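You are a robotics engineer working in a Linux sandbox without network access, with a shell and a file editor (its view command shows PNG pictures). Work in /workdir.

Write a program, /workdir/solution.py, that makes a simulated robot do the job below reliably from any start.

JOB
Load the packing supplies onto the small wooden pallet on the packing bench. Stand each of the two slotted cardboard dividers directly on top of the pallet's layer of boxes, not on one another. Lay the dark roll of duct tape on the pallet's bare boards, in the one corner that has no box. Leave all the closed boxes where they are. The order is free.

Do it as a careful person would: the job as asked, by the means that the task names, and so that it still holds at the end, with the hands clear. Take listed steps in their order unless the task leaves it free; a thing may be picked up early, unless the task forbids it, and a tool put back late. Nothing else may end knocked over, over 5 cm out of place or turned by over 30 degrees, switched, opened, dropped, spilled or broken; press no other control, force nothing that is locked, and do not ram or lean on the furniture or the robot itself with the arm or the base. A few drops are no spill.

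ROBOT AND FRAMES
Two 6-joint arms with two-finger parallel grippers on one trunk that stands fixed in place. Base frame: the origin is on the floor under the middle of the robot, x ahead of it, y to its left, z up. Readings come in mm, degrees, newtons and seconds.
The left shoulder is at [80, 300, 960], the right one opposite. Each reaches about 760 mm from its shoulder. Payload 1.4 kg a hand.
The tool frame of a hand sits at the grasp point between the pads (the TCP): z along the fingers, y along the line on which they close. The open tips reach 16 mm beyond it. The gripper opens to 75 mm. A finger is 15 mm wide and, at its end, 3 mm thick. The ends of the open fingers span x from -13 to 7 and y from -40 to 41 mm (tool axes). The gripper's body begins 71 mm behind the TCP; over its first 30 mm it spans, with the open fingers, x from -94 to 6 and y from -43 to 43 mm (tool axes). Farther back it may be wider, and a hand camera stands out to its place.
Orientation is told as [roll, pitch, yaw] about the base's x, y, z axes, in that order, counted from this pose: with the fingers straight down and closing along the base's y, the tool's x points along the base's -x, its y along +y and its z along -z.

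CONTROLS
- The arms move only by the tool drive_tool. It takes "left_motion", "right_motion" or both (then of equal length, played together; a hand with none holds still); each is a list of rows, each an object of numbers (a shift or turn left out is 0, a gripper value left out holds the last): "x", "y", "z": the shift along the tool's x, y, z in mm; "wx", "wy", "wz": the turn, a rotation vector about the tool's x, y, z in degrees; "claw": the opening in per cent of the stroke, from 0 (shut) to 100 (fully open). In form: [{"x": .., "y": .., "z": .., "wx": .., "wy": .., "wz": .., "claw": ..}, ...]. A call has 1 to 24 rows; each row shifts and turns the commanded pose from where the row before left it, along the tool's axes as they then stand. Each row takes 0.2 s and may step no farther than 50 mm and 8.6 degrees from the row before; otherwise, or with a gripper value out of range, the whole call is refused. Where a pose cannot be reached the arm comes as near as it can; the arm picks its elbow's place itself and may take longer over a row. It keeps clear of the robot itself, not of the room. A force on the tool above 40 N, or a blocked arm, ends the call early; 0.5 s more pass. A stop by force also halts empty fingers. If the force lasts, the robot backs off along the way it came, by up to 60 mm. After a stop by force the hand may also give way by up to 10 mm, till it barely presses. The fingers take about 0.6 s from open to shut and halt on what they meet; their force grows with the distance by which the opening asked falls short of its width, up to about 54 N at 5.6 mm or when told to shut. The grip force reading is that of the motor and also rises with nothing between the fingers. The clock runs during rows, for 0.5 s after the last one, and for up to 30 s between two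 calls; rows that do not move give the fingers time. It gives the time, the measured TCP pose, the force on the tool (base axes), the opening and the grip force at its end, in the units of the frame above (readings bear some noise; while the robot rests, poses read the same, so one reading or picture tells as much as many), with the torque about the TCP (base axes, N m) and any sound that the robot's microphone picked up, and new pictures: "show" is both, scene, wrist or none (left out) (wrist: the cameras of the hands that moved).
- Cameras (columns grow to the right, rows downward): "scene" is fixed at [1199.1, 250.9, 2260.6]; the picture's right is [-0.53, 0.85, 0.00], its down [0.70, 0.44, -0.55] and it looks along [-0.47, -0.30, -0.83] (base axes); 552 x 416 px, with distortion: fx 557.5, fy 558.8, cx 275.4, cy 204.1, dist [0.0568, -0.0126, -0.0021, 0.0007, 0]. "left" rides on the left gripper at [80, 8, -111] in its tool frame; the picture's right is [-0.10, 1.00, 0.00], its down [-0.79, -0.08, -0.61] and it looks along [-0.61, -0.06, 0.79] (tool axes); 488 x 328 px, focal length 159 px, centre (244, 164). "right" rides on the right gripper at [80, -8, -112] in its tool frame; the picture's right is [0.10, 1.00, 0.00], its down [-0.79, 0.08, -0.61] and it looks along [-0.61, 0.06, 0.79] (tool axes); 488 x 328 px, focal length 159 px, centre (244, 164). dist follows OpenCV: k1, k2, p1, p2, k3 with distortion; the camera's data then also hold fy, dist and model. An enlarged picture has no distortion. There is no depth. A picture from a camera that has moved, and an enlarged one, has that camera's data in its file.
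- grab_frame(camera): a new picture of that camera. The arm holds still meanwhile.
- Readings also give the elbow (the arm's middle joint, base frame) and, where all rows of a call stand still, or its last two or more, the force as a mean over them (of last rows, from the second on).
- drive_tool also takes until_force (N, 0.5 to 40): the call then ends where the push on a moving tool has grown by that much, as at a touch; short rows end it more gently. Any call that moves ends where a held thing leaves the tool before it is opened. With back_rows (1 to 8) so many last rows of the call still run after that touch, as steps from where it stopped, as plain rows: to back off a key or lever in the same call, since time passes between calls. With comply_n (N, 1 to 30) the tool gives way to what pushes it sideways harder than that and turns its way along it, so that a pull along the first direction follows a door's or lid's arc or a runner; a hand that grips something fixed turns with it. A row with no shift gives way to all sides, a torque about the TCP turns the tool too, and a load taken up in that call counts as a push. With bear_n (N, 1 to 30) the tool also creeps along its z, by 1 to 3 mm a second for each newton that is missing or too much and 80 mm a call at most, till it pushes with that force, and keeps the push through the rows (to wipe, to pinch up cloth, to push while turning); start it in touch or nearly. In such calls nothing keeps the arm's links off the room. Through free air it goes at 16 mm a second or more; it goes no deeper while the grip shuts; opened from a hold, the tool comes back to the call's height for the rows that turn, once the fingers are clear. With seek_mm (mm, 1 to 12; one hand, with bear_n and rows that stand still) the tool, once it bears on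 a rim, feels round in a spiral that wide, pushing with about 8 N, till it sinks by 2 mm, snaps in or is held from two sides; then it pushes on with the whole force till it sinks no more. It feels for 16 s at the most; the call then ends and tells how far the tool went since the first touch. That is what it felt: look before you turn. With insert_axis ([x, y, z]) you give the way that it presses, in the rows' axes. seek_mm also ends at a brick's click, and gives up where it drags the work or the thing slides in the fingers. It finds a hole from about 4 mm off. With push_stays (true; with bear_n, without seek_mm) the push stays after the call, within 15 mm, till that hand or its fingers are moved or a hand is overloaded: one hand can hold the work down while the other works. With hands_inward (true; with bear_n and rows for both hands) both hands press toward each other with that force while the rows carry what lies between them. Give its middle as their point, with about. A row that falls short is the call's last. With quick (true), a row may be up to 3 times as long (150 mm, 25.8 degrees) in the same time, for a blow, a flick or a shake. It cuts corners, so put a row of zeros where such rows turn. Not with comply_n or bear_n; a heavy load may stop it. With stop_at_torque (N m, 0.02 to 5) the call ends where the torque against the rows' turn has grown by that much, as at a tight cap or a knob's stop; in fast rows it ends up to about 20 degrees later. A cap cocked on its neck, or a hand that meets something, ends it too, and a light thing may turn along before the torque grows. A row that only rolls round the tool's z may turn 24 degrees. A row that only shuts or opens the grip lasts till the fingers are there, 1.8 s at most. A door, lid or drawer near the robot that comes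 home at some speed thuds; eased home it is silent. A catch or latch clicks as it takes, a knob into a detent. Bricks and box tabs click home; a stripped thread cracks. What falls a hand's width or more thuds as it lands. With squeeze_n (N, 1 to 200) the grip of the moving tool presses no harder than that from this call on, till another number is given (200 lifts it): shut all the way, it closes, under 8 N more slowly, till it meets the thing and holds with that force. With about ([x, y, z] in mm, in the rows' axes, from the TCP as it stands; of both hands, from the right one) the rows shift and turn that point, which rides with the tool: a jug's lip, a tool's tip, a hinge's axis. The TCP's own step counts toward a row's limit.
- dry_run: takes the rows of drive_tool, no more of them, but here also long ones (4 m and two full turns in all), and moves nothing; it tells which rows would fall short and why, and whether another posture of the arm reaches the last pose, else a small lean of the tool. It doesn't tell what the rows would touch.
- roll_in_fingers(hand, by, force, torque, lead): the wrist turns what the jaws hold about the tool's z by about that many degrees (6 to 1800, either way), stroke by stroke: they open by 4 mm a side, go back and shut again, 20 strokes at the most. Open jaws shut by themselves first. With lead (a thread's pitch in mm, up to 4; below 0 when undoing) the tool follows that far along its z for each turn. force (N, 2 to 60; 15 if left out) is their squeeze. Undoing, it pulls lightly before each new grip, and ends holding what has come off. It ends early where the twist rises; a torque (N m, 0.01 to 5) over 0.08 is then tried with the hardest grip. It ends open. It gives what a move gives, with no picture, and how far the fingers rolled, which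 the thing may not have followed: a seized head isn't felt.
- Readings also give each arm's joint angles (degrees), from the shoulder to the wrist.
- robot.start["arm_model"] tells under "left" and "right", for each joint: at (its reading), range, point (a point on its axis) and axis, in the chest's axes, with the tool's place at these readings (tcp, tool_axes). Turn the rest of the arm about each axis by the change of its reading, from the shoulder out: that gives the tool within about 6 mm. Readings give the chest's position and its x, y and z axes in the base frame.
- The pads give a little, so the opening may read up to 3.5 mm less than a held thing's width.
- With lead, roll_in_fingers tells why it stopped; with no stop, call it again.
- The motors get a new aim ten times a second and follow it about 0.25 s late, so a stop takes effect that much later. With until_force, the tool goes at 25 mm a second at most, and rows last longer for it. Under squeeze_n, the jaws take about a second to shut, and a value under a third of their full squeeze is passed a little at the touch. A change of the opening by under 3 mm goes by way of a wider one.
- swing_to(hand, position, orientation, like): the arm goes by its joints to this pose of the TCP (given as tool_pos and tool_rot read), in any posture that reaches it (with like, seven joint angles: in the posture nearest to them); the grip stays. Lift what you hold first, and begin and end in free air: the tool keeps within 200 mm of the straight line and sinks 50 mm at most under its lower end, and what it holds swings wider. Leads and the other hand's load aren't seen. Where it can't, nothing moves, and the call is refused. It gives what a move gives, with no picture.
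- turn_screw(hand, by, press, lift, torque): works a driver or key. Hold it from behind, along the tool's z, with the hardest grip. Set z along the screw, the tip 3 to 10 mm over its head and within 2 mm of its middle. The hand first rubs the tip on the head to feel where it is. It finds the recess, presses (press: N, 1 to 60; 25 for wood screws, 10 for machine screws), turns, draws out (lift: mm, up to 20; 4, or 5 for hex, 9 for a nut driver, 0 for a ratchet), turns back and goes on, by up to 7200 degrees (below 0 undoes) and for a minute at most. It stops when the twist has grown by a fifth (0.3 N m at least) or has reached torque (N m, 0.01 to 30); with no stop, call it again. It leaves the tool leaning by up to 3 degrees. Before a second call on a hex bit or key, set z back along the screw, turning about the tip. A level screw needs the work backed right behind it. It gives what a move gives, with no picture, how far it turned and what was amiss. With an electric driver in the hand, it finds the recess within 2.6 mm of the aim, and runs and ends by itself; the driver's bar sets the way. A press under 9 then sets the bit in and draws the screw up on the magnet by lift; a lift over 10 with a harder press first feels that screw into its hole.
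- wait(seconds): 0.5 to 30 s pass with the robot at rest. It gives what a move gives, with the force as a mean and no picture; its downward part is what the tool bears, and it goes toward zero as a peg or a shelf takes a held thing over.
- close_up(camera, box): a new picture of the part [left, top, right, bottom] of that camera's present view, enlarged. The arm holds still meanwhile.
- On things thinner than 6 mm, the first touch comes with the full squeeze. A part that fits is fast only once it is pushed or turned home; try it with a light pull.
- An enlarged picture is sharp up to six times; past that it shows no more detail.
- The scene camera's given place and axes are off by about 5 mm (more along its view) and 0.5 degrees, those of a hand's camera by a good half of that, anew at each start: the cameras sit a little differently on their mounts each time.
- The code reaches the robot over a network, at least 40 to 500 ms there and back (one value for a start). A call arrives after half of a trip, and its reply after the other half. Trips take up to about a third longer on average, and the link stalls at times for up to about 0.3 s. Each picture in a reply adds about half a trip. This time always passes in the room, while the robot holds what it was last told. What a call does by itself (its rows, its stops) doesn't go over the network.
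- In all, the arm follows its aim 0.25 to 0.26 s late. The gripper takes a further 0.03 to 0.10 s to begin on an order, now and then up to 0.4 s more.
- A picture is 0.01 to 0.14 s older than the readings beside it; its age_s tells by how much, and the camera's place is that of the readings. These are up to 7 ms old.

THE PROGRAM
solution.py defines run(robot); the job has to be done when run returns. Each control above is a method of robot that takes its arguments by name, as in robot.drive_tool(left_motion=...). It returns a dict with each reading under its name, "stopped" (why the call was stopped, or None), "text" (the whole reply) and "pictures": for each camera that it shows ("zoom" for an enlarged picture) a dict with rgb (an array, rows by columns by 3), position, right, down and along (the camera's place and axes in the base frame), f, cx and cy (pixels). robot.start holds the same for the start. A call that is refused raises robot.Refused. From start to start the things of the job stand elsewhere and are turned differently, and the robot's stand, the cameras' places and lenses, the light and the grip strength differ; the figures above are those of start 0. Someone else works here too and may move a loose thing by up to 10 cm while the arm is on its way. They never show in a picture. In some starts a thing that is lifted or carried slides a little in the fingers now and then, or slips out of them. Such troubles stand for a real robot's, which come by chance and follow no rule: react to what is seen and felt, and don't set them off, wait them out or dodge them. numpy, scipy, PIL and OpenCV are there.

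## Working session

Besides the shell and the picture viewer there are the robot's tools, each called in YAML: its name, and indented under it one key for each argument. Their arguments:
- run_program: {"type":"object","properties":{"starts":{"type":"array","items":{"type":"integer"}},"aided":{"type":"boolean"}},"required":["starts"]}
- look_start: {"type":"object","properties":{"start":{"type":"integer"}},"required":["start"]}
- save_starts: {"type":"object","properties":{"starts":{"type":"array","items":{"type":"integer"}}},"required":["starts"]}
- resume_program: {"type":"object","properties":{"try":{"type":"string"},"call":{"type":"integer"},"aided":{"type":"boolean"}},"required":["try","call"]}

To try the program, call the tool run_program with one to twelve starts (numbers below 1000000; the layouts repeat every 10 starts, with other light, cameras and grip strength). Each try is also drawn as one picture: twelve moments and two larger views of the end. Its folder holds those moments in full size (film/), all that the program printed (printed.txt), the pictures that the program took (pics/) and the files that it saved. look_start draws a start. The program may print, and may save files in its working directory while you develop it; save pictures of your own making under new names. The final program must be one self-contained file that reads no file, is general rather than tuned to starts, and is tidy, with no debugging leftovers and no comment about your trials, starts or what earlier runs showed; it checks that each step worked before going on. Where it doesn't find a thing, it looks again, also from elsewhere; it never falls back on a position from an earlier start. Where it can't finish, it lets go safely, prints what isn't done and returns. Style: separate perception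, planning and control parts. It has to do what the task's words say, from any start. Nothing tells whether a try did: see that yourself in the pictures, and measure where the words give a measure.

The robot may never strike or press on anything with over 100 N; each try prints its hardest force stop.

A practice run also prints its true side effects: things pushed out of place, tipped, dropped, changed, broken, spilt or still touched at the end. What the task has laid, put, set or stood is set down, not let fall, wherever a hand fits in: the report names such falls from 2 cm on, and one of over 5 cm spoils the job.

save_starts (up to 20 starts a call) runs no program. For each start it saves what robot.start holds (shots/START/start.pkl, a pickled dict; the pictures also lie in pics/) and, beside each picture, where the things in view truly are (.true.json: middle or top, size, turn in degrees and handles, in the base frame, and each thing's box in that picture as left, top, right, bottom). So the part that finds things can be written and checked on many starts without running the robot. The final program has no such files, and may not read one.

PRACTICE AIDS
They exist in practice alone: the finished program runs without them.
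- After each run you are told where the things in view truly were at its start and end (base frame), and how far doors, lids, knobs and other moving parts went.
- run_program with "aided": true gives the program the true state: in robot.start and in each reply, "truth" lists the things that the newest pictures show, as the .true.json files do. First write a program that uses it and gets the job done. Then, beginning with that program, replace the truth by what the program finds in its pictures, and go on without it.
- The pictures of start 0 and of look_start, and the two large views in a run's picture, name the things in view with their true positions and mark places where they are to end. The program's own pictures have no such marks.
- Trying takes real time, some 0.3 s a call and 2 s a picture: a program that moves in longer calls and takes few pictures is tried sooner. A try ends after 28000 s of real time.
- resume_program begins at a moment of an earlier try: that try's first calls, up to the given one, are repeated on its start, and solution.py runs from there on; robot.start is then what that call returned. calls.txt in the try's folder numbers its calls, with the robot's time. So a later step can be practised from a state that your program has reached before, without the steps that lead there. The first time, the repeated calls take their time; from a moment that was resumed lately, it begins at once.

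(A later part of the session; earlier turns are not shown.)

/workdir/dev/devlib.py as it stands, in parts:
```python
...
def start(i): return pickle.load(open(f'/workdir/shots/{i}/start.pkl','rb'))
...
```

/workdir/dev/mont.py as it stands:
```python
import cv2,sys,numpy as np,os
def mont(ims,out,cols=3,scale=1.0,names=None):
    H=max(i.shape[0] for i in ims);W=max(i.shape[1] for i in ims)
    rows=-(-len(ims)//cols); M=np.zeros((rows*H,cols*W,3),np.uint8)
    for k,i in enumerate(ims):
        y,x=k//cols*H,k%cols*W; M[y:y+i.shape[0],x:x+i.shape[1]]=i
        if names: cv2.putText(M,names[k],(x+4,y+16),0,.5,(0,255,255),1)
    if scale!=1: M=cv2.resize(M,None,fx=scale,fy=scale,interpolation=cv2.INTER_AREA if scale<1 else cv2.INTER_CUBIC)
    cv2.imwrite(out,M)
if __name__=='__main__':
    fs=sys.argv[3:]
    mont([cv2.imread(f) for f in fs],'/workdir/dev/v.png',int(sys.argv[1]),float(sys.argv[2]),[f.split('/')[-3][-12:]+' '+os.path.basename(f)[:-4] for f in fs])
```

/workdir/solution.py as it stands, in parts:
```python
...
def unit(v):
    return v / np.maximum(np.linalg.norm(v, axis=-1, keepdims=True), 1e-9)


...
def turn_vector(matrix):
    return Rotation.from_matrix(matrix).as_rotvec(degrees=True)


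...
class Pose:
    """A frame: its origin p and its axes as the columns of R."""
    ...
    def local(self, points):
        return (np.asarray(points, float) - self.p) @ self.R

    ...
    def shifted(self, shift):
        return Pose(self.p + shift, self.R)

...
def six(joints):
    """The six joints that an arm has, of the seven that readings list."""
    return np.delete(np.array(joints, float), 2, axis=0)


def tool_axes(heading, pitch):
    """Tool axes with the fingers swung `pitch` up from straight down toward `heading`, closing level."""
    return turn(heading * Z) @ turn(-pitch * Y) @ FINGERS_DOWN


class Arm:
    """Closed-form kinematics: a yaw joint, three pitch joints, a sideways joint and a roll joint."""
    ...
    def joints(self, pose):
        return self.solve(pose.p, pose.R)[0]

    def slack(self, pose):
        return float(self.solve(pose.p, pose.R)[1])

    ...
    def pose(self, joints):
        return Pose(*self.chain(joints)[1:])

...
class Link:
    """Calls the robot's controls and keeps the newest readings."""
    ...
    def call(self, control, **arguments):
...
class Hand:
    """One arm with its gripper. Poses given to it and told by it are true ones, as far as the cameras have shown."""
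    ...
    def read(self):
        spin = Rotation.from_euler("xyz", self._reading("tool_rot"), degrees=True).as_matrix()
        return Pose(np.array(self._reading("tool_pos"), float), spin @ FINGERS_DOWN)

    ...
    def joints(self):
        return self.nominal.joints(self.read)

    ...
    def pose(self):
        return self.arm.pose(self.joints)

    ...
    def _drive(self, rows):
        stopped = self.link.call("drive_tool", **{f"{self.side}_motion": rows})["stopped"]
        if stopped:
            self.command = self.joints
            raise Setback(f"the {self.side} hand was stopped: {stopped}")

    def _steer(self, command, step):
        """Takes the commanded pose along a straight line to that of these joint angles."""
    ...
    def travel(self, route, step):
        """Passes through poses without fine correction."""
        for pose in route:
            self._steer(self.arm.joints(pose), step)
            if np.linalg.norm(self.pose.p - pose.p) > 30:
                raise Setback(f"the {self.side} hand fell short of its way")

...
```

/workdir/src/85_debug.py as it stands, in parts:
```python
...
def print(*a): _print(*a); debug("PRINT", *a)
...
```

```bash
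cd /workdir && cat runs/007_start5/debug.txt | tail -50 && tail -60 runs/007_start5/moves.txt | cut -c1-260; cat dev/devlib.py; cat dev/t5.py; cat dev/t3.py
```

```text
220 sight 28 divider <[ 723.3 -157.3 1074.9] yaw -0.5 tilt 0.3 s 0.80 n 25> moved [1.1 1.4 1.2] tcp in thing [-39.9 -41.4 115.9]
220 held 0.60 0.35 [-39.9 -41.4 115.9]
220 measure 29 divider <[ 723.4 -158.8 1073.8] yaw 0.0 tilt 0.1 s 0.88 n 51> moved [ 0.1 -1.5 -1.1]
220 learn right [-0.3 -0.1  0.5  0.3 -1.3 -0.9] 0.45 [ 0.7 -2.3  2.8 -3.5 -1.6 -1.6]
220 hover [ 1.  -0.3  8.5] 0.10
230 down False [ 1.4  0.5 -2.1]
230 TRUE ([659.0, -436.0, 1145.0], -90.0, 0) ([717.0, -158.0, 1146.0], -90.0, 1)
237 route right [ 259. -538. 1240.]
242 measure 30 divider <[ 665.3 -437.8 1062.4] yaw 0.1 tilt 0.2 s 0.89 n 52> moved [ 0.  -0.1 -0.1]
242 measure 31 divider <[ 724.5 -158.7 1062.7] yaw 0.1 tilt 0.3 s 0.86 n 54> moved [ 2.1 -0.2 -2.7]
242 measure 32 tape <[780.2 201.4 964.9] yaw 0.0 tilt 0.3 s 0.87 n 79> moved [-0.1 -0.   0.2]
242 survey divider True [ 665.3 -437.8 1062.4] 0; divider True [ 724.5 -158.7 1062.7] 0; tape True [780.2 201.4 964.9] 0;
242 plan tape [780.2 201.4 964.9] left [ -7.3 -44.3  49.6] pitch 78.00 [ 528.4 -100.6  955.3] -29.97
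248 route left [ 700.  177. 1109.]
254 sight 33 tape <[769.1 208.  961. ] yaw 0.9 tilt 0.5 s 0.94 n 53> moved [-11.1   6.6  -3.9] tcp in thing [-69.8 -28.1 148.5]
254 learn left [-0.5 -0.3 -0.9  9.7 -4.3  3.7] 1.84 [ 0.6  1.7  0.1  1.4 -0.6 -0.3]
262 sight 34 tape <[770.4 203.8 961.3] yaw 0.7 tilt 0.4 s 0.97 n 27> moved [-2.3  0.8 -1.2] tcp in thing [-23.7 -39.9  81.8]
262 learn left [ 0.1  0.  -0.3  2.1 -0.8  1.1] 0.48 [ 0.6  1.8 -0.   1.5 -0.7 -0.2]
268 sight 35 tape <[770.2 203.4 961.3] yaw 0.7 tilt 0.6 s 0.93 n 30> moved [-0.4  0.1 -0.4] tcp in thing [ -5.1 -44.4  65.5]
268 learn left [-0.   0.1 -0.1  0.4 -0.1  0.4] 0.20 [ 0.6  1.7 -0.1  1.7 -0.8 -0.3]
279 sight 36 tape <[769.3 204.7 962.6] yaw 0.8 tilt 0.9 s 0.81 n 30> moved [-0.5  1.3  1.3] tcp in thing [ -7.4 -45.5  49.2]
279 learn left [-0.4  0.3 -0.1  0.6 -1.  -0.9] 0.27 [ 0.6  1.8 -0.1  1.8 -0.9 -0.6]
279 grip miss [-0.  -1.3 -0.5] [-0.4  0.4 -0.3] thing [768.9 203.6 961.2]
279 TRUE ([776.0, 200.0, 994.0], -90.0, 0)
284 grip 22.40 54.10
293 sight 37 tape <[775.7 200.4 985.4] yaw -1.6 tilt 2.9 s 0.95 n 30> moved [ 7.3 -2.8 -1.4] tcp in thing [-10.9 -44.2  50.7]
293 held 20.50 2.91 [-10.9 -44.2  50.7]
293 route left [ 450.    1. 1127.] [ 497. -133. 1071.]
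304 sight 38 tape <[522.6 -92.4 993.1] yaw -29.6 tilt 4.7 s 0.85 n 30> moved [ 0.2 -0.5 -0.6] tcp in thing [-11.4 -44.2  51.3]
304 held 20.20 4.68 [-11.4 -44.2  51.3]
304 measure 39 tape <[530.2 -87.5 996.8] yaw -29.0 tilt 4.7 s 0.82 n 43> moved [7.7 5.  3.6]
304 learn left [ 0.8 -0.7  0.5  7.4  4.   2.8] 0.93 [ 1.2  1.9 -0.5  1.8 -0.6  0.2]
304 hover [ 1.9 13.1 41.4] 4.68
314 sight 40 tape <[ 528.1 -102.   986.2] yaw -29.7 tilt 1.4 s 0.82 n 30> moved [-0.2 -0.7 -0.2] tcp in thing [-12.  -43.8  50.8]
314 held 20.20 1.40 [-12.  -43.8  50.8]
314 measure 41 tape <[ 530.2 -103.3  982.3] yaw -30.2 tilt 0.3 s 0.77 n 46> moved [ 2.  -1.3 -3.9]
314 learn left [ 0.7  0.9 -0.4  2.6 -1.7 -3.8] 1.12 [ 1.4  2.5 -0.9  2.2 -1.   0.2]
314 hover [ 1.8 -2.7 26.9] 0.32
325 sight 42 tape <[525.6 -98.4 962.1] yaw -29.1 tilt 1.4 s 0.69 n 30> moved [-3.1  1.1 -3.2] tcp in thing [-12.4 -43.1  53.6]
325 held 20.20 1.42 [-12.4 -43.1  53.6]
325 measure 43 tape <[ 527.6 -100.4  966.6] yaw -28.8 tilt 0.1 s 0.69 n 46> moved [ 2.  -2.   4.6]
325 learn left [-1.5 -0.1  0.2  2.  -0.8  5.3] 0.50 [ 1.5  2.4 -1.1  1.4 -1.2 -0.6]
325 hover [-0.8  0.2 11.3] 0.14
336 down True [ 2.2 -2.4  3. ]
336 TRUE ([527.0, -106.0, 986.0], -127.0, 2)
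344 route left [ 259.  537. 1240.]
351 measure 44 divider <[ 665.3 -437.8 1062.5] yaw 0.1 tilt 0.2 s 0.89 n 52> moved [-0.  0.  0.]
351 measure 45 divider <[ 724.7 -158.9 1062.5] yaw 0.1 tilt 0.3 s 0.87 n 54> moved [ 0.2 -0.2 -0.2]
351 measure 46 tape <[ 531.5 -106.1  954.7] yaw -30.0 tilt 0.3 s 0.83 n 79> moved [ 3.1 -5.5 -0.6]
351 survey divider True [ 665.3 -437.8 1062.5] 0; divider True [ 724.7 -158.9 1062.5] 0; tape True [ 531.5 -106.1  954.7] -30;
208.7 right n3 true [ 687.3 -201.  1193.1] aim [ 689.7 -198.9 1195.1] op 0.6 F [7.5, 1.4, 3.1] q [11.15, 35.32, 49.52, 14.24, 101.1, 3.01] lead [0.21, 0.35, -0.1, -1.18, 0.28, -0.09]  []
210.1 right n2 true [ 687.6 -199.9 1193.1] aim [ 687.7 -197.  1199.3] op 0.6 F [2.8, 1.5, 2.3] q [11.17, 35.24, 49.86, 13.77, 100.84, 2.96] lead [0.33, 0.19, -0.94, -0.12, 0.25, -0.18]  []
211.5 right n1 true [ 686.  -198.9 1193.4] aim [ 685.4 -196.2 1203.6] op 0.6 F [-7.2, -1.5, -5.6] q [11.26, 35.41, 48.81, 15.39, 100.71, 2.95] lead [0.35, -0.13, -0.73, -0.68, 0.35, -0.27]  []
212.7 right n1 true [ 685.4 -198.8 1197.2] aim [ 684.7 -196.4 1207.6] op 0.6 F [1.2, 0.1, -1.0] q [11.36, 35.39, 48.31, 15.54, 100.95, 2.6] lead [0.28, -0.43, -0.03, -1.38, 0.21, -0.0]  []
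218.3 right n1 true [ 685.2 -199.4 1187.6] aim [ 682.6 -196.7 1202.5] op 0.6 F [6.2, 1.1, 3.3] q [11.49, 34.59, 51.68, 13.04, 100.75, 2.82] lead [0.27, -0.84, -0.14, -1.18, -0.06, 0.14]  []
219.6 right n1 true [ 683.2 -199.3 1190.3] aim [ 680.8 -196.3 1206.9] op 0.6 F [-0.7, 0.0, -3.3] q [11.44, 33.89, 52.49, 12.57, 100.4, 2.97] lead [0.31, -0.52, -1.09, -0.5, 0.04, 0.13]  []
225.4 right n2 true [ 682.4 -200.1 1185.3] aim [ 680.7 -196.8 1199.9] op 0.6 F [8.1, 1.4, 2.5] q [11.46, 33.19, 54.52, 11.35, 100.32, 2.95] lead [0.36, -0.52, -0.61, -1.0, 0.18, 0.14]  []
226.8 right n1 true [ 682.1 -199.8 1183.2] aim [ 680.8 -196.7 1196.9] op 0.6 F [6.5, 1.1, 3.5] q [11.53, 32.99, 55.31, 10.77, 100.49, 2.96] lead [0.29, -0.56, -0.32, -1.26, 0.0, 0.13]  []
228.0 right n1 true [ 681.4 -199.9 1180.5] aim [ 680.9 -196.7 1193.9] op 0.6 F [6.0, 1.9, 2.3] q [11.54, 32.55, 56.62, 9.9, 100.49, 2.96] lead [0.28, -0.35, -0.57, -1.22, -0.0, 0.13]  []
229.3 right n1 true [ 682.1 -199.8 1179. ] aim [ 680.9 -196.7 1190.9] op 0.6 F [7.1, 1.0, 2.9] q [11.5, 32.5, 57.24, 9.11, 100.36, 2.95] lead [0.32, -0.51, -0.17, -1.24, 0.13, 0.14]  []
230.5 right n1 true [ 682.7 -199.4 1178.7] aim [ 681.  -196.7 1187.9] op 0.6 F [8.4, 1.0, 2.5] q [11.57, 32.31, 58.2, 7.71, 100.55, 2.95] lead [0.25, -0.52, -0.13, -0.64, -0.05, 0.14]  []
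232.8 right n1 true [ 681.5 -199.4 1178.2] aim [ 681.  -196.7 1187.9] op 50.2 F [3.7, 0.9, 0.1] q [11.51, 31.71, 59.55, 6.63, 100.2, 2.92] lead [0.31, 0.09, -1.49, 0.44, 0.3, 0.17]  []
234.2 right n2 true [ 660.2 -198.3 1181.8] aim [ 656.6 -196.8 1188. ] op 50.2 F [7.3, 1.3, 3.4] q [12.04, 26.07, 67.45, 3.94, 100.24, 2.93] lead [0.45, -0.68, 0.03, 0.14, 0.92, 0.22]  []
235.9 right n3 true [ 633.  -199.6 1180.9] aim [ 628.6 -198.1 1184.1] op 50.2 F [5.5, 0.4, 2.3] q [12.98, 19.67, 76.22, 1.83, 101.96, 3.15] lead [0.39, -0.91, 0.75, -0.16, 0.57, 0.11]  []
237.4 right n3 true [ 605.6 -198.2 1177.1] aim [ 603.1 -198.2 1181.1] op 50.2 F [6.1, 0.4, 3.6] q [14.07, 13.74, 84.04, 0.55, 102.94, 3.14] lead [0.08, -0.71, 0.6, -0.6, 0.07, 0.09]  []
242.2 right n18 true [ 258.7 -541.5 1239.5] aim [ 259.2 -537.6 1240. ] op 50.2 F [-0.3, 2.3, -4.3] q [-51.67, -24.17, 88.21, 46.98, 87.48, 1.27] lead [0.95, -0.45, 0.09, 0.32, 0.89, 0.35]  []
248.0 left n1 true [ 259.4  538.4 1240.4] aim [ 259.2  537.4 1240. ] op 57.9 F [-0.6, -0.3, -2.4] q [-49.49, -27.78, 90.02, 42.05, 89.76, -0.34] lead [0.23, -0.35, 0.42, -0.22, 0.35, 0.31]  []
253.2 left n21 true [ 698.7  181.4 1113.9] aim [ 699.9  177.4 1109.1] op 57.9 F [-6.2, 2.4, -2.5] q [9.79, 33.89, 61.9, 1.31, 84.07, -1.34] lead [0.27, 0.91, -1.1, 1.02, -0.27, -0.16]  []
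254.3 left n1 true [ 699.9  177.5 1109.3] aim [ 701.1  173.3 1104.2] op 57.9 F [-3.6, 1.0, -0.4] q [10.07, 34.84, 60.6, 2.58, 83.88, -1.47] lead [0.27, 0.87, -0.91, 0.78, -0.35, -0.19]  []
258.6 left n3 true [ 714.3  170.5 1085.1] aim [ 717.5  166.7 1082.4] op 57.9 F [-6.2, 2.1, -1.1] q [10.27, 38.58, 59.3, 1.15, 84.08, -1.41] lead [0.29, 1.03, -1.0, -0.19, 0.0, -0.27]  []
260.2 left n3 true [ 730.8  167.  1062.6] aim [ 734.1  163.5 1062.1] op 57.9 F [-9.5, 2.6, -2.6] q [10.51, 43.13, 57.0, -1.52, 84.82, -1.43] lead [0.28, 0.97, -1.1, -0.38, 0.06, -0.37]  []
261.9 left n3 true [ 746.2  163.8 1042.5] aim [ 748.8  160.4 1041.6] op 57.9 F [-14.5, 4.6, -2.6] q [10.57, 47.99, 53.23, -2.93, 84.87, -1.45] lead [0.41, 0.8, -0.84, -0.42, 0.59, -0.48]  []
265.9 left n3 true [ 756.6  160.8 1039.4] aim [ 757.   157.8 1033.2] op 57.9 F [-9.7, 2.8, -1.7] q [10.76, 51.11, 49.32, -3.17, 85.46, -1.52] lead [0.38, 0.67, -0.41, 0.4, 0.51, -0.38]  []
267.5 left n3 true [ 765.   159.  1026.6] aim [ 763.3  155.9 1019.5] op 57.9 F [-9.4, 3.0, -2.6] q [10.95, 54.67, 45.06, -1.88, 86.15, -1.5] lead [0.33, 0.27, 0.09, 0.76, 0.23, -0.26]  []
271.5 left n2 true [ 763.7  158.6 1020.5] aim [ 762.3  156.  1014.3] op 57.9 F [-0.2, 0.0, 0.3] q [11.02, 54.87, 45.27, -1.38, 86.23, -1.52] lead [0.25, -0.2, 1.5, -0.97, 0.06, -0.2]  []
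273.0 left n2 true [ 764.4  158.1 1007.9] aim [ 761.6  156.5 1010. ] op 57.9 F [10.1, -1.5, 2.0] q [11.08, 54.98, 48.13, -4.55, 86.39, -1.54] lead [0.12, -1.0, 1.54, -0.69, -0.22, -0.09]  []
274.3 left n2 true [ 764.   158.8 1008.7] aim [ 759.7  157.5 1012.9] op 57.9 F [9.0, -1.8, 1.8] q [10.96, 54.44, 49.49, -5.98, 86.06, -1.55] lead [0.1, -1.43, 1.63, -0.12, -0.26, 0.07]  []
275.6 left n1 true [ 762.2  160.7 1008.3] aim [ 758.2  157.8 1015.1] op 57.9 F [-5.0, 0.8, -2.4] q [10.82, 53.84, 50.42, -6.0, 86.03, -1.48] lead [0.22, -1.26, 0.79, 0.48, -0.26, 0.17]  []
276.8 left n1 true [ 761.1  159.  1008.5] aim [ 758.6  156.2 1017.8] op 57.9 F [-3.7, 0.4, -2.7] q [10.99, 53.72, 50.32, -5.48, 86.1, -1.48] lead [0.17, -0.98, 0.05, 0.55, -0.34, 0.26]  []
278.0 left n1 true [ 761.7  158.2 1017.8] aim [ 760.   156.3 1020.2] op 57.9 F [1.8, 0.7, 0.0] q [11.01, 53.67, 48.76, -4.35, 86.0, -1.35] lead [0.09, -0.63, 0.87, -0.5, -0.32, 0.22]  []
279.3 left n2 true [ 761.9  158.7 1011.7] aim [ 760.8  157.1 1013.3] op 57.9 F [6.1, -0.9, 0.5] q [10.93, 53.87, 49.59, -5.18, 85.83, -1.36] lead [0.1, -0.49, 0.86, -0.73, -0.12, 0.2]  []
284.1 left n1 true [ 761.5  157.6 1010.4] aim [ 760.5  156.3 1012.3] op 22.4 F [1.0, -0.2, -0.1] q [11.02, 53.84, 49.69, -5.25, 86.12, -1.32] lead [0.01, -0.46, 0.76, -0.66, -0.41, 0.16]  []
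285.7 left n3 true [ 758.2  158.4 1013.3] aim [ 760.6  156.3 1026.3] op 20.5 F [-9.0, 1.7, -3.5] q [10.96, 53.55, 48.13, -1.77, 85.97, -1.21] lead [0.07, -0.16, -0.89, -0.94, -0.26, 0.05]  []
287.7 left n5 true [ 759.7  156.8 1027.2] aim [ 763.3  155.6 1051.5] op 20.5 F [-12.3, 1.5, -4.4] q [10.98, 55.23, 41.19, 4.2, 85.68, -1.0] lead [0.1, -1.17, 0.55, -3.7, 0.18, -0.28]  []
289.3 left n3 true [ 762.1  157.3 1020.2] aim [ 764.4  156.5 1062.9] op 20.5 F [10.5, -1.4, 0.4] q [11.04, 55.46, 42.8, 1.85, 86.24, -1.03] lead [0.08, -2.42, 0.37, -4.11, 0.06, -0.57]  []
291.0 left n4 true [ 761.3  158.1 1030.1] aim [ 762.7  157.  1081.3] op 20.5 F [5.1, -1.2, -2.8] q [10.98, 54.48, 43.29, 1.34, 86.16, -1.05] lead [0.12, -2.69, -0.3, -4.0, 0.01, -0.85]  []
292.6 left n2 true [ 761.2  157.1 1035.9] aim [ 762.3  156.6 1089.7] op 20.5 F [6.3, -1.1, -2.6] q [11.05, 54.17, 43.1, 1.21, 86.05, -1.38] lead [0.09, -2.64, -0.77, -3.78, 0.08, -0.79]  []
301.5 left n20 true [ 449.4    1.4 1106.9] aim [ 450.     0.5 1127.3] op 20.5 F [4.7, -2.5, -0.6] q [40.23, -0.57, 102.29, 3.5, 97.76, 1.32] lead [0.08, -1.4, 0.12, -2.63, 0.07, -0.26]  []
304.2 left n9 true [ 494.4 -127.5 1044.7] aim [ 496.9 -133.5 1071. ] op 20.2 F [-7.8, 7.0, -5.1] q [45.47, 26.81, 81.17, -2.18, 92.32, 0.32] lead [0.28, -0.91, -0.69, -2.98, -0.02, -0.72]  []
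310.2 left n3 true [ 496.4 -133.3 1037.7] aim [ 497.2 -138.  1065.3] op 20.2 F [1.8, -0.7, -1.6] q [46.45, 26.79, 86.82, -11.81, 92.4, 0.5] lead [0.3, -1.34, 0.43, -4.34, 0.01, -0.77]  []
311.4 left n1 true [ 495.7 -132.9 1033.6] aim [ 496.1 -137.1 1066.2] op 20.2 F [5.3, -5.5, -1.5] q [46.37, 26.74, 88.12, -13.36, 92.03, 0.39] lead [0.41, -1.75, 0.21, -4.09, 0.41, -0.71]  []
312.8 left n2 true [ 495.5 -133.4 1034. ] aim [ 495.6 -136.7 1071.2] op 20.2 F [2.5, -1.8, -2.5] q [46.47, 26.74, 88.21, -13.65, 92.24, 0.39] lead [0.42, -2.15, -0.1, -3.55, 0.61, -0.65]  []
314.0 left n1 true [ 495.1 -133.2 1037.1] aim [ 495.3 -135.7 1075.8] op 20.2 F [5.7, -5.4, -3.4] q [46.53, 26.43, 88.22, -13.65, 92.39, 0.41] lead [0.37, -2.25, -0.42, -3.0, 0.65, -0.6]  []
319.9 left n2 true [ 495.1 -131.9 1028.2] aim [ 496.1 -135.5 1063.2] op 20.2 F [5.5, -5.1, -0.3] q [46.57, 26.27, 89.52, -14.69, 92.74, 0.4] lead [0.34, -1.92, -0.11, -3.59, 0.43, -0.64]  []
321.5 left n3 true [ 493.4 -131.  1020.1] aim [ 495.8 -135.3 1050.9] op 20.2 F [3.2, -2.1, -1.5] q [46.65, 26.29, 91.57, -16.96, 92.82, 0.41] lead [0.24, -1.37, -0.29, -3.58, 0.26, -0.73]  []
322.8 left n1 true [ 493.9 -131.  1020. ] aim [ 497.2 -135.8 1046.6] op 20.2 F [0.3, -0.6, -0.7] q [46.61, 26.36, 91.59, -17.14, 92.77, 0.41] lead [0.19, -0.9, -0.49, -3.38, 0.13, -0.82]  []
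324.0 left n1 true [ 493.5 -131.4 1019.7] aim [ 498.  -136.3 1042.5] op 20.2 F [0.1, 0.1, -1.0] q [46.68, 26.38, 91.64, -17.21, 92.77, 0.13] lead [0.07, -0.44, -0.73, -3.11, 0.01, -0.62]  []
325.1 left n1 true [ 494.9 -130.3 1015.7] aim [ 499.2 -136.3 1038.6] op 20.2 F [-1.1, 2.8, -5.3] q [46.52, 26.73, 91.68, -17.2, 92.81, 0.2] lead [0.1, -0.33, -1.01, -2.85, -0.16, -0.5]  []
331.0 left n2 true [ 496.3 -134.3 1014.4] aim [ 501.1 -136.5 1034.6] op 20.2 F [-2.1, 1.1, -2.0] q [46.4, 27.54, 92.18, -18.73, 91.41, -0.06] lead [-0.17, -0.6, -0.08, -3.35, -0.21, -0.74]  []
332.1 left n1 true [ 496.5 -133.  1011.6] aim [ 500.8 -133.9 1031.1] op 20.2 F [-2.0, 2.0, -1.5] q [46.25, 27.57, 92.72, -19.2, 91.18, -0.28] lead [-0.19, -0.81, 0.26, -3.32, -0.14, -0.79]  []
333.3 left n1 true [ 497.  -132.8 1011.5] aim [ 500.8 -134.  1028.1] op 20.2 F [-3.2, 1.7, 0.7] q [46.18, 27.59, 93.09, -19.99, 91.11, -0.26] lead [-0.13, -0.63, 0.28, -3.13, -0.07, -0.8]  []
334.4 left n1 true [ 497.3 -132.9 1011.9] aim [ 500.8 -134.  1025.1] op 20.2 F [-0.2, -1.1, 1.1] q [46.18, 27.59, 93.28, -20.48, 91.1, -0.28] lead [-0.12, -0.41, 0.48, -3.24, -0.06, -0.79]  []
335.6 left n1 true [ 497.4 -133.2 1012. ] aim [ 500.8 -134.  1022.1] op 20.2 F [0.0, -0.8, 0.9] q [46.19, 27.62, 93.49, -21.02, 91.12, -0.28] lead [-0.14, -0.23, 0.65, -3.3, -0.08, -0.78]  []
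337.6 left n1 true [ 500.3 -134.6 1020. ] aim [ 500.8 -134.  1022.1] op 50.2 F [-0.5, -1.3, 0.4] q [46.08, 27.57, 93.66, -23.29, 90.94, -0.77] lead [-0.02, -0.18, 0.48, -1.03, 0.11, -0.3]  []
339.0 left n2 true [ 500.2 -134.8 1022.5] aim [ 500.9 -134.  1036.6] op 50.2 F [-0.7, -0.2, -3.2] q [46.15, 27.44, 92.88, -21.97, 91.1, -0.75] lead [-0.09, -1.01, -0.72, 0.6, -0.06, -0.31]  []
340.6 left n3 true [ 501.4 -135.4 1036. ] aim [ 500.7 -133.6 1048.7] op 50.2 F [-0.6, 1.6, -2.1] q [46.09, 26.83, 90.84, -19.52, 91.05, -0.8] lead [-0.1, -1.22, 0.11, -0.22, -0.17, -0.28]  []
342.2 left n3 true [ 489.2 -122.9 1060.3] aim [ 485.5 -118.3 1062.8] op 50.2 F [4.4, -3.9, 1.2] q [46.05, 21.61, 94.0, -18.67, 91.0, -0.8] lead [-0.08, -1.39, 1.52, -0.25, -0.15, -0.29]  []
343.8 left n3 true [ 485.1 -119.1 1047.4] aim [ 482.7 -115.7 1053. ] op 50.2 F [3.7, -3.8, 0.7] q [46.08, 21.3, 95.87, -18.53, 91.05, -0.86] lead [-0.09, -1.25, 1.05, -0.41, -0.17, -0.23]  []
349.8 left n24 true [ 280.5  483.9 1227.3] aim [ 259.2  537.4 1240. ] op 50.2 F [-1.0, -1.2, -6.1] q [-35.46, -35.34, 98.5, 41.63, 96.58, 1.26] lead [-13.02, 6.08, -6.33, 0.76, -5.41, -1.82]  []
351.2 left n2 true [ 261.9  535.2 1242.1] aim [ 259.2  537.4 1240. ] op 50.2 F [-1.5, -0.3, -5.7] q [-47.44, -29.04, 91.59, 42.64, 91.99, -0.19] lead [-1.03, -0.22, 0.58, -0.24, -0.81, -0.36]  []
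import sys,pickle,json,time,glob,os; sys.path.insert(0,'/workdir/dev')
from mont import mont
for f in sorted(glob.glob('/workdir/src/[0-8]*.py')): exec(compile(open(f).read(),f,'exec'))
np.set_printoptions(precision=1,suppress=True)
def start(i): return pickle.load(open(f'/workdir/shots/{i}/start.pkl','rb'))
def truth(i): return json.load(open(f'/workdir/shots/{i}/pics/000_scene.true.json'))['things']
def loadpic(f):
    p=json.load(open(f[:-4]+'.json')); p['rgb']=cv2.imread(f)[:,:,::-1].copy(); return p
def draw(view,items,k=1):
    im=cv2.resize(view.rgb[:,:,::-1],None,fx=k,fy=k,interpolation=cv2.INTER_CUBIC).copy()
    for shape,pose,col in items:
        e=shape.seen_from(pose.local(view.pose.p))
        e=e[view.depth(pose(middles(e)))>15]
        a=(view.project(pose(e[:,:3]))+.5)*k-.5; b=(view.project(pose(e[:,3:6]))+.5)*k-.5
        for p,q in zip(a,b):
            p,q=p+(q-p)*.25,p+(q-p)*.75
            if np.abs([p,q]).max()<5000: cv2.line(im,tuple((p*16).astype(int)),tuple((q*16).astype(int)),col,1,cv2.LINE_AA,4)
    return im
def draw_support(view,shape,pose,solids,k=2):
    im=cv2.resize(view.rgb[:,:,::-1],None,fx=k,fy=k,interpolation=cv2.INTER_CUBIC).copy()
    o=Outline(shape,pose,view,solids)
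    if len(o.points):
        st,off=o.crossings(); b=(st*np.exp(-0.5*(off/1.3)**2)).max(1)
        for p,q,v in zip((o.start+.5)*k-.5,(o.end+.5)*k-.5,b):
            p,q=p+(q-p)*.3,p+(q-p)*.7
            cv2.line(im,tuple((p*16).astype(int)),tuple((q*16).astype(int)),(0,int(255*v),int(255*(1-v))),1,cv2.LINE_AA,4)
    return im
JD=np.array([1.2,1.0,1.2,3.0,2.2,2.5])
def mount(s,side):
    arm=Arm(s,side)
    read=Pose(np.array(s[side+'_tool_pos'],float),Rotation.from_euler('xyz',s[side+'_tool_rot'],degrees=True).as_matrix()@FINGERS_DOWN)
    return arm, read.inverse()@View(s['pictures'][side]).pose
def doubt(arm,tool):
    q=arm.solve(tool.p,tool.R)[0]; p0=arm.pose(q)
    return np.array([p0.twist_to(arm.pose(q+0.1*d),p0.p)*10 for d in np.diag(JD)])
from devlib import *
class FR:
    def __init__(s,i): s.start=start(i)
for i in map(int,sys.argv[1:]):
    T=truth(i); r=FR(i); job=Job(r); t0=time.time()
    def setpose(h,P):
        q,_=h.arm.solve(P.p,P.R); h.readings[h.side+'_tool_pos']=P.p; h.readings[h.side+'_tool_rot']=Rotation.from_matrix(P.R@FINGERS_DOWN).as_euler('xyz',degrees=True); h.readings[h.side+'_joint angles']=np.insert(q,2,0)
    for h in job.hands: h.travel=lambda route,step,h=h: setpose(h,route[-1])
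    import io,contextlib
    buf=io.StringIO()
    with contextlib.redirect_stdout(buf):
        for h in job.hands: job.park(h)
    pal=np.array([o for o in T if o['name']=='pallet stack'][0]['top'])
    job.pallet=Pallet(LayerShape((-1,1)),Pose.upright(pal)); job.planner=Planner(job.hands,job.pallet)
    d=np.array([o for o in T if 'divider' in o['name']][0]['centre'])-[0,0,75]; tp=np.array([o for o in T if 'tape' in o['name']][0]['centre'])-[0,0,24]
    th=[Thing('divider',DIVIDER_SHAPE,Pose.upright(d)),Thing('divider',DIVIDER_SHAPE,Pose.upright(d-[0,0,150])),Thing('tape',TAPE_SHAPE,Pose.upright(tp))]
    job.things=th
    for t in th:
        job.planner.update(th); m=job.planner.plan(t)
        if m is None: print(i,t.name,'NONE'); continue
        h=m.hand; tool=t.pose@m.grip.pose; pl=m.place@m.grip.pose; n=[]
        sp=Space(h.arm,job.planner.solids(h),60); r1=sp.route(h.read,t.pose@m.grip.approach[0])
        r2=Space(h.arm,job.planner.solids(h,t),2,outline(t.shape,m.grip.pose.inverse())).route(tool.shifted(LIFT*Z),pl.shifted(HOVER*Z))
        print(i,t.name,h.side,m.grip.pose.p,'pitch',round(180-tool.tilt),'slack',round(h.arm.slack(tool)),round(h.arm.slack(pl)),'->',job.pallet.pose.local(m.place.p)[:2],round(bearing(pl.R[:,2])),r1 and len(r1),r2 and [x.p.round() for x in r2[:-1]],round(time.time()-t0,1))
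        t.pose=m.place
exec(open('/workdir/dev/devlib.py').read())
debug=lambda *a:None
debug_fit=lambda *a:None
for i in (map(int,sys.argv[1:]) if sys.argv[1:] else range(20)):
    s=start(i); T=truth(i)
    class R:
        start=s; Refused=KeyError
        def grab_frame(self,camera): return {'pictures':{camera:s['pictures'][camera]}}
        def close_up(self,camera,box): return {'pictures':{'zoom':s['pictures'][camera]}}
    t0=time.time(); job=Job(R()); p=job.eyes.find_pallet()
    top=np.array([t for t in T if t['name']=='pallet stack'][0]['top'])
    if p is None: print(i,'NO PALLET'); continue
    t1=time.time(); job.eyes.survey(p,job.things)
    print(i,p.pose.p-top,p.shape.free,[(t.name,None if not t.seen else t.pose.p-p.pose.p) for t in job.things],f'{t1-t0:.1f} {time.time()-t1:.1f}')
```

```bash
cd /workdir && nproc && free -g && cat dev/e4.py && python3 - <<'E'
import pickle
s=pickle.load(open('shots/1/start.pkl','rb'))
print(s['arm_model']['left'])
E
cat runs/007_start1/calls.txt | sed -n 1,12p | cut -c1-250; python3 -c "import matplotlib; print(matplotlib.__version__)"
```

```text
2
               total        used        free      shared  buff/cache   available
Mem:               3           0           3           0           0           3
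Swap:              0           0           0
import re,glob,numpy as np,sys
np.set_printoptions(precision=2,suppress=True)
for f in sorted(glob.glob(sys.argv[1]+'/moves.txt')):
  for side in ('right','left'):
    Q=[];L=[]
    for l in open(f):
        if f' {side} ' not in l[:16]: continue
        m=re.search(r'q (\[.*?\]) lead (\[.*?\])',l); Q.append(eval(m[1]));L.append(eval(m[2]))
    Q=np.array(Q);L=np.array(L);D=np.diff(Q,axis=0);L=L[1:]
    out=[]
    for j in range(6):
        p=L[(D[:,j]>.4)&(D[:,j]<8),j];n=L[(D[:,j]<-.4)&(D[:,j]>-8),j]
        out.append(f'{np.median(p) if len(p) else 0:+.2f}({np.std(p) if len(p) else 0:.2f})/{np.median(n) if len(n) else 0:+.2f}({np.std(n) if len(n) else 0:.2f})')
    print(f[5:17],side[0],' '.join(out))
{'at': [-0.27, 4.82, 0.0, 87.42, 87.47, 89.99, -0.36], 'range': [[-148.0, 173.0], [-88.0, 118.0], [0.0, 0.0], [2.0, 175.0], [-88.0, 88.0], [2.0, 178.0], [-118.0, 118.0]], 'point': [[60.0, 300.0, -40.9], [80.0, 300.1, 0.0], [80.0, 300.1, 0.0], [102.2, 300.2, 263.1], [349.3, 301.4, 313.5], [389.2, 301.6, 239.7], [349.9, 301.4, 204.2]], 'axis': [[0.0, 0.0, -1.0], [-0.0048, 1.0, 0.0], [0.0, 0.0, 0.0], [-0.0048, 1.0, 0.0], [-0.0048, 1.0, 0.0], [1.0, 0.0048, 0.0051], [-0.0051, 0.0001, 1.0]], 'slides': [False, False, False, False, False, False, False], 'tcp': [306.6, 301.4, 72.9], 'tool_axes': [[-1.0, 0.0015, -0.0051], [0.0015, 1.0, -0.0001], [0.0051, -0.0001, -1.0]]}
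1 3.2 s drive_tool
2 5.5 s drive_tool
3 7.1 s drive_tool
4 7.2 s grab_frame
5 15.9 s close_up
6 16.1 s close_up
7 20.1 s drive_tool
8 21.2 s wait
9 21.3 s grab_frame
10 24.7 s drive_tool
11 28.6 s drive_tool
12 29.7 s waitTraceback (most recent call last):
  File "<string>", line 1, in <module>
    import matplotlib; print(matplotlib.__version__)
    ^^^^^^^^^^^^^^^^^
ModuleNotFoundError: No module named 'matplotlib'
```

```bash
cd /workdir && cat src/10*.py src/20*.py src/30*.py src/40*.py src/50*.py src/60*.py > solution.py && cat >> solution.py <<'E'

np.set_printoptions(precision=2, suppress=True, linewidth=200)
def debug(*a): pass
def run(robot):
    link = Link(robot); h = Hand(link, "left")
    def log(tag):
        print(tag, f"{link.readings['time_s']:.1f}", "c", h.command - c0, "q", h.joints - c0, "jr", six(link.readings["left_joint angles"]) - c0, "dp", h.pose.p - P.p)
    h.travel([Pose(np.array([300., 420, 1250]), tool_axes(20, 60)), Pose(np.array([640., 420, 1230]), tool_axes(12, 75))], 28)
    P = Pose(np.array([690., 430, 1170]), tool_axes(12, 70))
    h.travel([P], 10)
    c0 = h.command.copy(); print(c0, h.arm.slack(P))
    log("start")
    for k in range(2): link.call("wait", seconds=2); log("wait")
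    for j, s in ((1, .3), (2, .5), (3, .5)):
        for d in [1]*6 + [-1]*12 + [1]*6:
            c = h.command.copy(); c[j] += s*d; h._steer(c, 10); log(f"j{j}")
    def dither(amps):
        poses = [h.nominal.pose(h.command + a) for a in amps]
        poses = [h.nominal.pose(h.command)] + poses + [h.nominal.pose(h.command)]
        rows = [dict(zip(("x", "y", "z", "wx", "wy", "wz"), map(float, (*a.local(b.p), *turn_vector(a.R.T @ b.R))))) for a, b in zip(poses, poses[1:])]
        h._drive(rows)
    rng = np.random.default_rng(1)
    B = np.array([.3, .7, -.7, .5, .3, .3])
    for k in range(8):
        off = rng.normal(0, 2, 6)
        h._steer(c0 + off, 10); h._steer(c0, 10); log("back")
        link.call("wait", seconds=1); log("wait")
        dither([B * a for a in (1.3, 1.3, -1.1, -1.1, .9, .9, -.7, -.7, .5, .5)]); log("dith")
    for d in range(0, 40, 4):
        Q = P.shifted(d * unit(P.p - h.arm.base))
        r = link.call("dry_run", left_motion=[dict(zip("xyz", map(float, P.local(Q.p))))])
        print(d, h.arm.joints(Q), h.arm.slack(Q), r["text"][:300])
E
python3 -m py_compile solution.py
```

```text
(no output)
```

run_program:
  starts: [1]
  aided: true

```text
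start 1: the program ran to its end; ended at 135 s after 119 calls; force stops 0; side effects: none; picture: runs/008_start1/film.png
truly, at the start (base frame, mm): small cardboard divider middle [520.0, 230.0, 1085.0], turned -90.0 degrees; pallet stack top [610.0, -250.0, 1070.0], turned -90.0 degrees; small cardboard divider middle [520.0, 229.0, 935.0], turned -90.0 degrees; duct tape middle [729.0, 265.0, 994.0], turned -75.0 degrees; free pallet corner top [475.0, -50.0, 960.0], turned -90.0 degrees; cardboard box middle [476.0, -448.0, 1015.0], turned -90.0 degrees; cardboard box middle [476.0, -250.0, 1015.0], turned -90.0 degrees; cardboard box middle [610.0, -448.0, 1015.0], turned -90.0 degrees; cardboard box middle [610.0, -250.0, 1015.0], turned -91.0 degrees; small wooden pallet middle [610.0, -250.0, 910.0], turned -90.0 degrees; cardboard box middle [730.0, 230.0, 915.0], turned -90.0 degrees
truly, at the end (base frame, mm): small cardboard divider middle [520.0, 230.0, 1085.0], turned -90.0 degrees; pallet stack top [610.0, -250.0, 1070.0], turned -90.0 degrees; small cardboard divider middle [520.0, 229.0, 935.0], turned -90.0 degrees; duct tape middle [729.0, 265.0, 994.0], turned -75.0 degrees; free pallet corner top [475.0, -50.0, 960.0], turned -90.0 degrees; cardboard box middle [476.0, -448.0, 1015.0], turned -90.0 degrees; cardboard box middle [730.0, 230.0, 915.0], turned -90.0 degrees; cardboard box middle [476.0, -250.0, 1015.0], turned -90.0 degrees; cardboard box middle [610.0, -448.0, 1015.0], turned -90.0 degrees; cardboard case middle [860.0, 750.0, 985.0], turned -90.0 degrees; cardboard box middle [610.0, -250.0, 1015.0], turned -91.0 degrees; small wooden pallet middle [610.0, -250.0, 910.0], turned -90.0 degrees
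 4.0 mm and 0.0 degrees; no clear posture reaches the last pose from here; it does with the tool turned by [3.0, -15.0, 0.0] degrees about the base axes)
8 [-11.55  51.32  13.78  44.9   90.41   0.15] -21.58129369909625 left hand would fall short: row 1 (row 1: the arm is stretched; short by 8.0 mm and 0.0 degrees; no clear posture reaches the last pose from here; it does with the tool turned by [3.0, -15.0, 0.0] degrees about the base axes)
12 [-11.55  51.47  13.78  44.75  90.41   0.15] -25.32775082222838 left hand would fall short: row 1 (row 1: the arm is stretched; short by 12.0 mm and 0.0 degrees; no clear posture reaches the last pose from here; it does with the tool turned by [3.0, -15.0, 0.0] degrees about the base axes)
16 [-11.55  51.62  13.78  44.6   90.41   0.15] -29.07780973034687 left hand would fall short: row 1 (row 1: the arm is stretched; short by 16.0 mm and 0.0 degrees; no clear posture reaches the last pose from here; it does with the tool turned by [12.0, -19.0, 20.0] degrees about the base axes)
20 [-11.56  51.76  13.78  44.46  90.41   0.15] -32.831396622870216 left hand would fall short: row 1 (row 1: the arm is stretched; short by 20.0 mm and 0.0 degrees; no clear posture reaches the last pose from here; it does with the tool turned by [12.0, -19.0, 20.0] degrees about the base axes)
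24 [-11.56  51.9   13.78  44.32  90.41   0.15] -36.58843963513448 left hand would fall short: row 1 (row 1: the arm is stretched; short by 24.0 mm and 0.0 degrees; no clear posture reaches the last pose from here; it does with the tool turned by [6.0, -29.0, 0.0] degrees about the base axes)
28 [-11.56  52.05  13.78  44.18  90.41   0.15] -40.3488687776221 left hand would fall short: row 1 (row 1: the arm is stretched; short by 28.0 mm and 0.0 degrees; no clear posture reaches the last pose from here; it does with the tool turned by [6.0, -29.0, 0.0] degrees about the base axes)
32 [-11.56  52.18  13.78  44.04  90.4    0.15] -44.11261587737317 left hand would fall short: row 1 (row 1: the arm is stretched; short by 32.0 mm and 0.0 degrees; no clear posture reaches the last pose from here; it does with the tool turned by [6.0, -29.0, 0.0] degrees about the base axes)
36 [-11.56  52.32  13.78  43.9   90.4    0.15] -47.87961452148852 left hand would fall short: row 1 (row 1: the arm is stretched; short by 36.0 mm and 0.0 degrees; no clear posture reaches the last pose from here; it does with the tool turned by [6.0, -29.0, 0.0] degrees about the base axes)
```

```bash
cd /workdir && sed -i 's/Pose(np.array(\[640., 420, 1230\]), tool_axes(12, 75))/Pose(np.array([600., 480, 1230]), tool_axes(18, 75))/; s/P = Pose(np.array(\[690., 430, 1170\]), tool_axes(12, 70))/P = Pose(np.array([665., 500, 1090]), tool_axes(18, 70))/; s/r\["text"\]\[:300\]/r["text"][:100]/' solution.py && python3 - <<'E'
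exec(open('/workdir/dev/devlib.py').read())
a=Arm(start(1),'left'); P = Pose(np.array([665., 500, 1090]), tool_axes(18, 70)); print(a.joints(P), a.slack(P))
E
```

```text
[-18.4  36.6  57.7  15.7  89.6  -0.1] 37.37011451345387
```

run_program:
  starts: [1]
  aided: true

```text
start 1: the program ran to its end; ended at 134 s after 119 calls; force stops 0; side effects: none; picture: runs/009_start1/film.png
truly, at the start (base frame, mm): small cardboard divider middle [520.0, 230.0, 1085.0], turned -90.0 degrees; pallet stack top [610.0, -250.0, 1070.0], turned -90.0 degrees; small cardboard divider middle [520.0, 229.0, 935.0], turned -90.0 degrees; duct tape middle [729.0, 265.0, 994.0], turned -75.0 degrees; free pallet corner top [475.0, -50.0, 960.0], turned -90.0 degrees; cardboard box middle [476.0, -448.0, 1015.0], turned -90.0 degrees; cardboard box middle [476.0, -250.0, 1015.0], turned -90.0 degrees; cardboard box middle [610.0, -448.0, 1015.0], turned -90.0 degrees; cardboard box middle [610.0, -250.0, 1015.0], turned -91.0 degrees; small wooden pallet middle [610.0, -250.0, 910.0], turned -90.0 degrees; cardboard box middle [730.0, 230.0, 915.0], turned -90.0 degrees
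truly, at the end (base frame, mm): small cardboard divider middle [520.0, 230.0, 1085.0], turned -90.0 degrees; pallet stack top [610.0, -250.0, 1070.0], turned -90.0 degrees; small cardboard divider middle [520.0, 229.0, 935.0], turned -90.0 degrees; duct tape middle [729.0, 265.0, 994.0], turned -75.0 degrees; free pallet corner top [475.0, -50.0, 960.0], turned -90.0 degrees; cardboard box middle [476.0, -448.0, 1015.0], turned -90.0 degrees; cardboard box middle [476.0, -250.0, 1015.0], turned -90.0 degrees; cardboard box middle [730.0, 230.0, 915.0], turned -90.0 degrees; cardboard case middle [860.0, 750.0, 985.0], turned -90.0 degrees; cardboard box middle [610.0, -448.0, 1015.0], turned -90.0 degrees; cardboard box middle [610.0, -250.0, 1015.0], turned -91.0 degrees; small wooden pallet middle [610.0, -250.0, 910.0], turned -90.0 degrees
 [-0.3  0.5 -3.9]
back 106.5 c [0. 0. 0. 0. 0. 0.] q [-0.13 -1.    0.8  -0.31  0.15  0.13] jr [-0.13 -0.91  0.74 -0.33  0.06  0.12] dp [-3.2  0.8  5.4]
wait 108.1 c [0. 0. 0. 0. 0. 0.] q [-0.14 -0.98  0.79 -0.2   0.14  0.09] jr [-0.13 -0.91  0.74 -0.23  0.16  0.02] dp [-3.4  0.9  5. ]
dith 110.9 c [0. 0. 0. 0. 0. 0.] q [ 0.04 -0.26  0.87 -0.51 -0.13 -0.16] jr [ 0.07 -0.21  0.84 -0.53 -0.04 -0.18] dp [-0.5 -0.9 -2.3]
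back 114.3 c [0. 0. 0. 0. 0. 0.] q [ 0.18 -1.2   0.54  0.35  0.09  0.53] jr [ 0.17 -1.11  0.44  0.37  0.16  0.52] dp [-3.4 -3.4  7.2]
wait 115.9 c [0. 0. 0. 0. 0. 0.] q [ 0.19 -1.19  0.58  0.3   0.19  0.57] jr [ 0.17 -1.11  0.44  0.37  0.26  0.52] dp [-3.4 -3.2  7. ]
dith 118.7 c [0. 0. 0. 0. 0. 0.] q [ 0.15 -0.23  0.47 -0.14  0.23  0.12] jr [ 0.17 -0.11  0.24 -0.03  0.16  0.12] dp [-0.5 -1.3 -0.8]
back 121.6 c [0. 0. 0. 0. 0. 0.] q [-0.1  -1.01  0.89 -0.57 -0.06 -0.23] jr [-0.13 -0.91  0.74 -0.43 -0.14 -0.28] dp [-2.6  0.3  5.9]
wait 123.2 c [0. 0. 0. 0. 0. 0.] q [-0.09 -1.03  0.93 -0.6  -0.05 -0.22] jr [-0.13 -0.91  0.74 -0.43 -0.14 -0.28] dp [-2.6  0.2  5.8]
dith 126.0 c [0. 0. 0. 0. 0. 0.] q [-0.02 -0.1  -0.12  0.12  0.01 -0.14] jr [-0.03 -0.01 -0.36  0.37  0.06 -0.18] dp [-0.4  0.2  1.6]
back 128.5 c [0. 0. 0. 0. 0. 0.] q [ 0.04 -0.72  0.5  -0.28  0.08 -0.29] jr [ 0.07 -0.71  0.54 -0.33  0.16 -0.28] dp [-1.7 -0.5  4.8]
wait 130.1 c [0. 0. 0. 0. 0. 0.] q [ 0.01 -0.7   0.55 -0.35  0.15 -0.26] jr [-0.03 -0.71  0.54 -0.33  0.16 -0.28] dp [-1.7  0.   4.4]
dith 133.0 c [0. 0. 0. 0. 0. 0.] q [ 0.06 -0.01 -0.07  0.38  0.14  0.12] jr [ 0.07 -0.01 -0.06  0.37  0.16  0.12] dp [-0.6 -0.6 -0.7]
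0 [-18.37  36.61  57.66  15.73  89.64  -0.12] 37.37011451345387 every row is in reach
4 [-18.37  37.89  55.38  16.74  89.64  -0.12] 33.61982540245805 every row is in reach
8 [-18.37  39.23  52.96  17.81  89.65  -0.12] 29.865557061425136 every row is in reach
12 [-18.36  40.64  50.39  18.97  89.65  -0.12] 26.107400932120242 every row is in reach
16 [-18.36  42.14  47.63  20.23  89.65  -0.12] 22.345445766292414 every row is in reach
20 [-18.36  43.76  44.63  21.61  89.65  -0.12] 18.579777720391633 every row is in reach
24 [-18.36  45.54  41.3   23.16  89.65  -0.12] 14.810480446470024 every row is in reach
28 [-18.36  47.53  37.53  24.94  89.65  -0.12] 11.037635179441338 every row is in reach
32 [-18.36  49.88  33.03  27.1   89.65  -0.12] 7.261320820855303 every row is in reach
36 [-18.36  52.92  27.1   29.98  89.65  -0.12] 3.4816140193423735 every row is in reach
```

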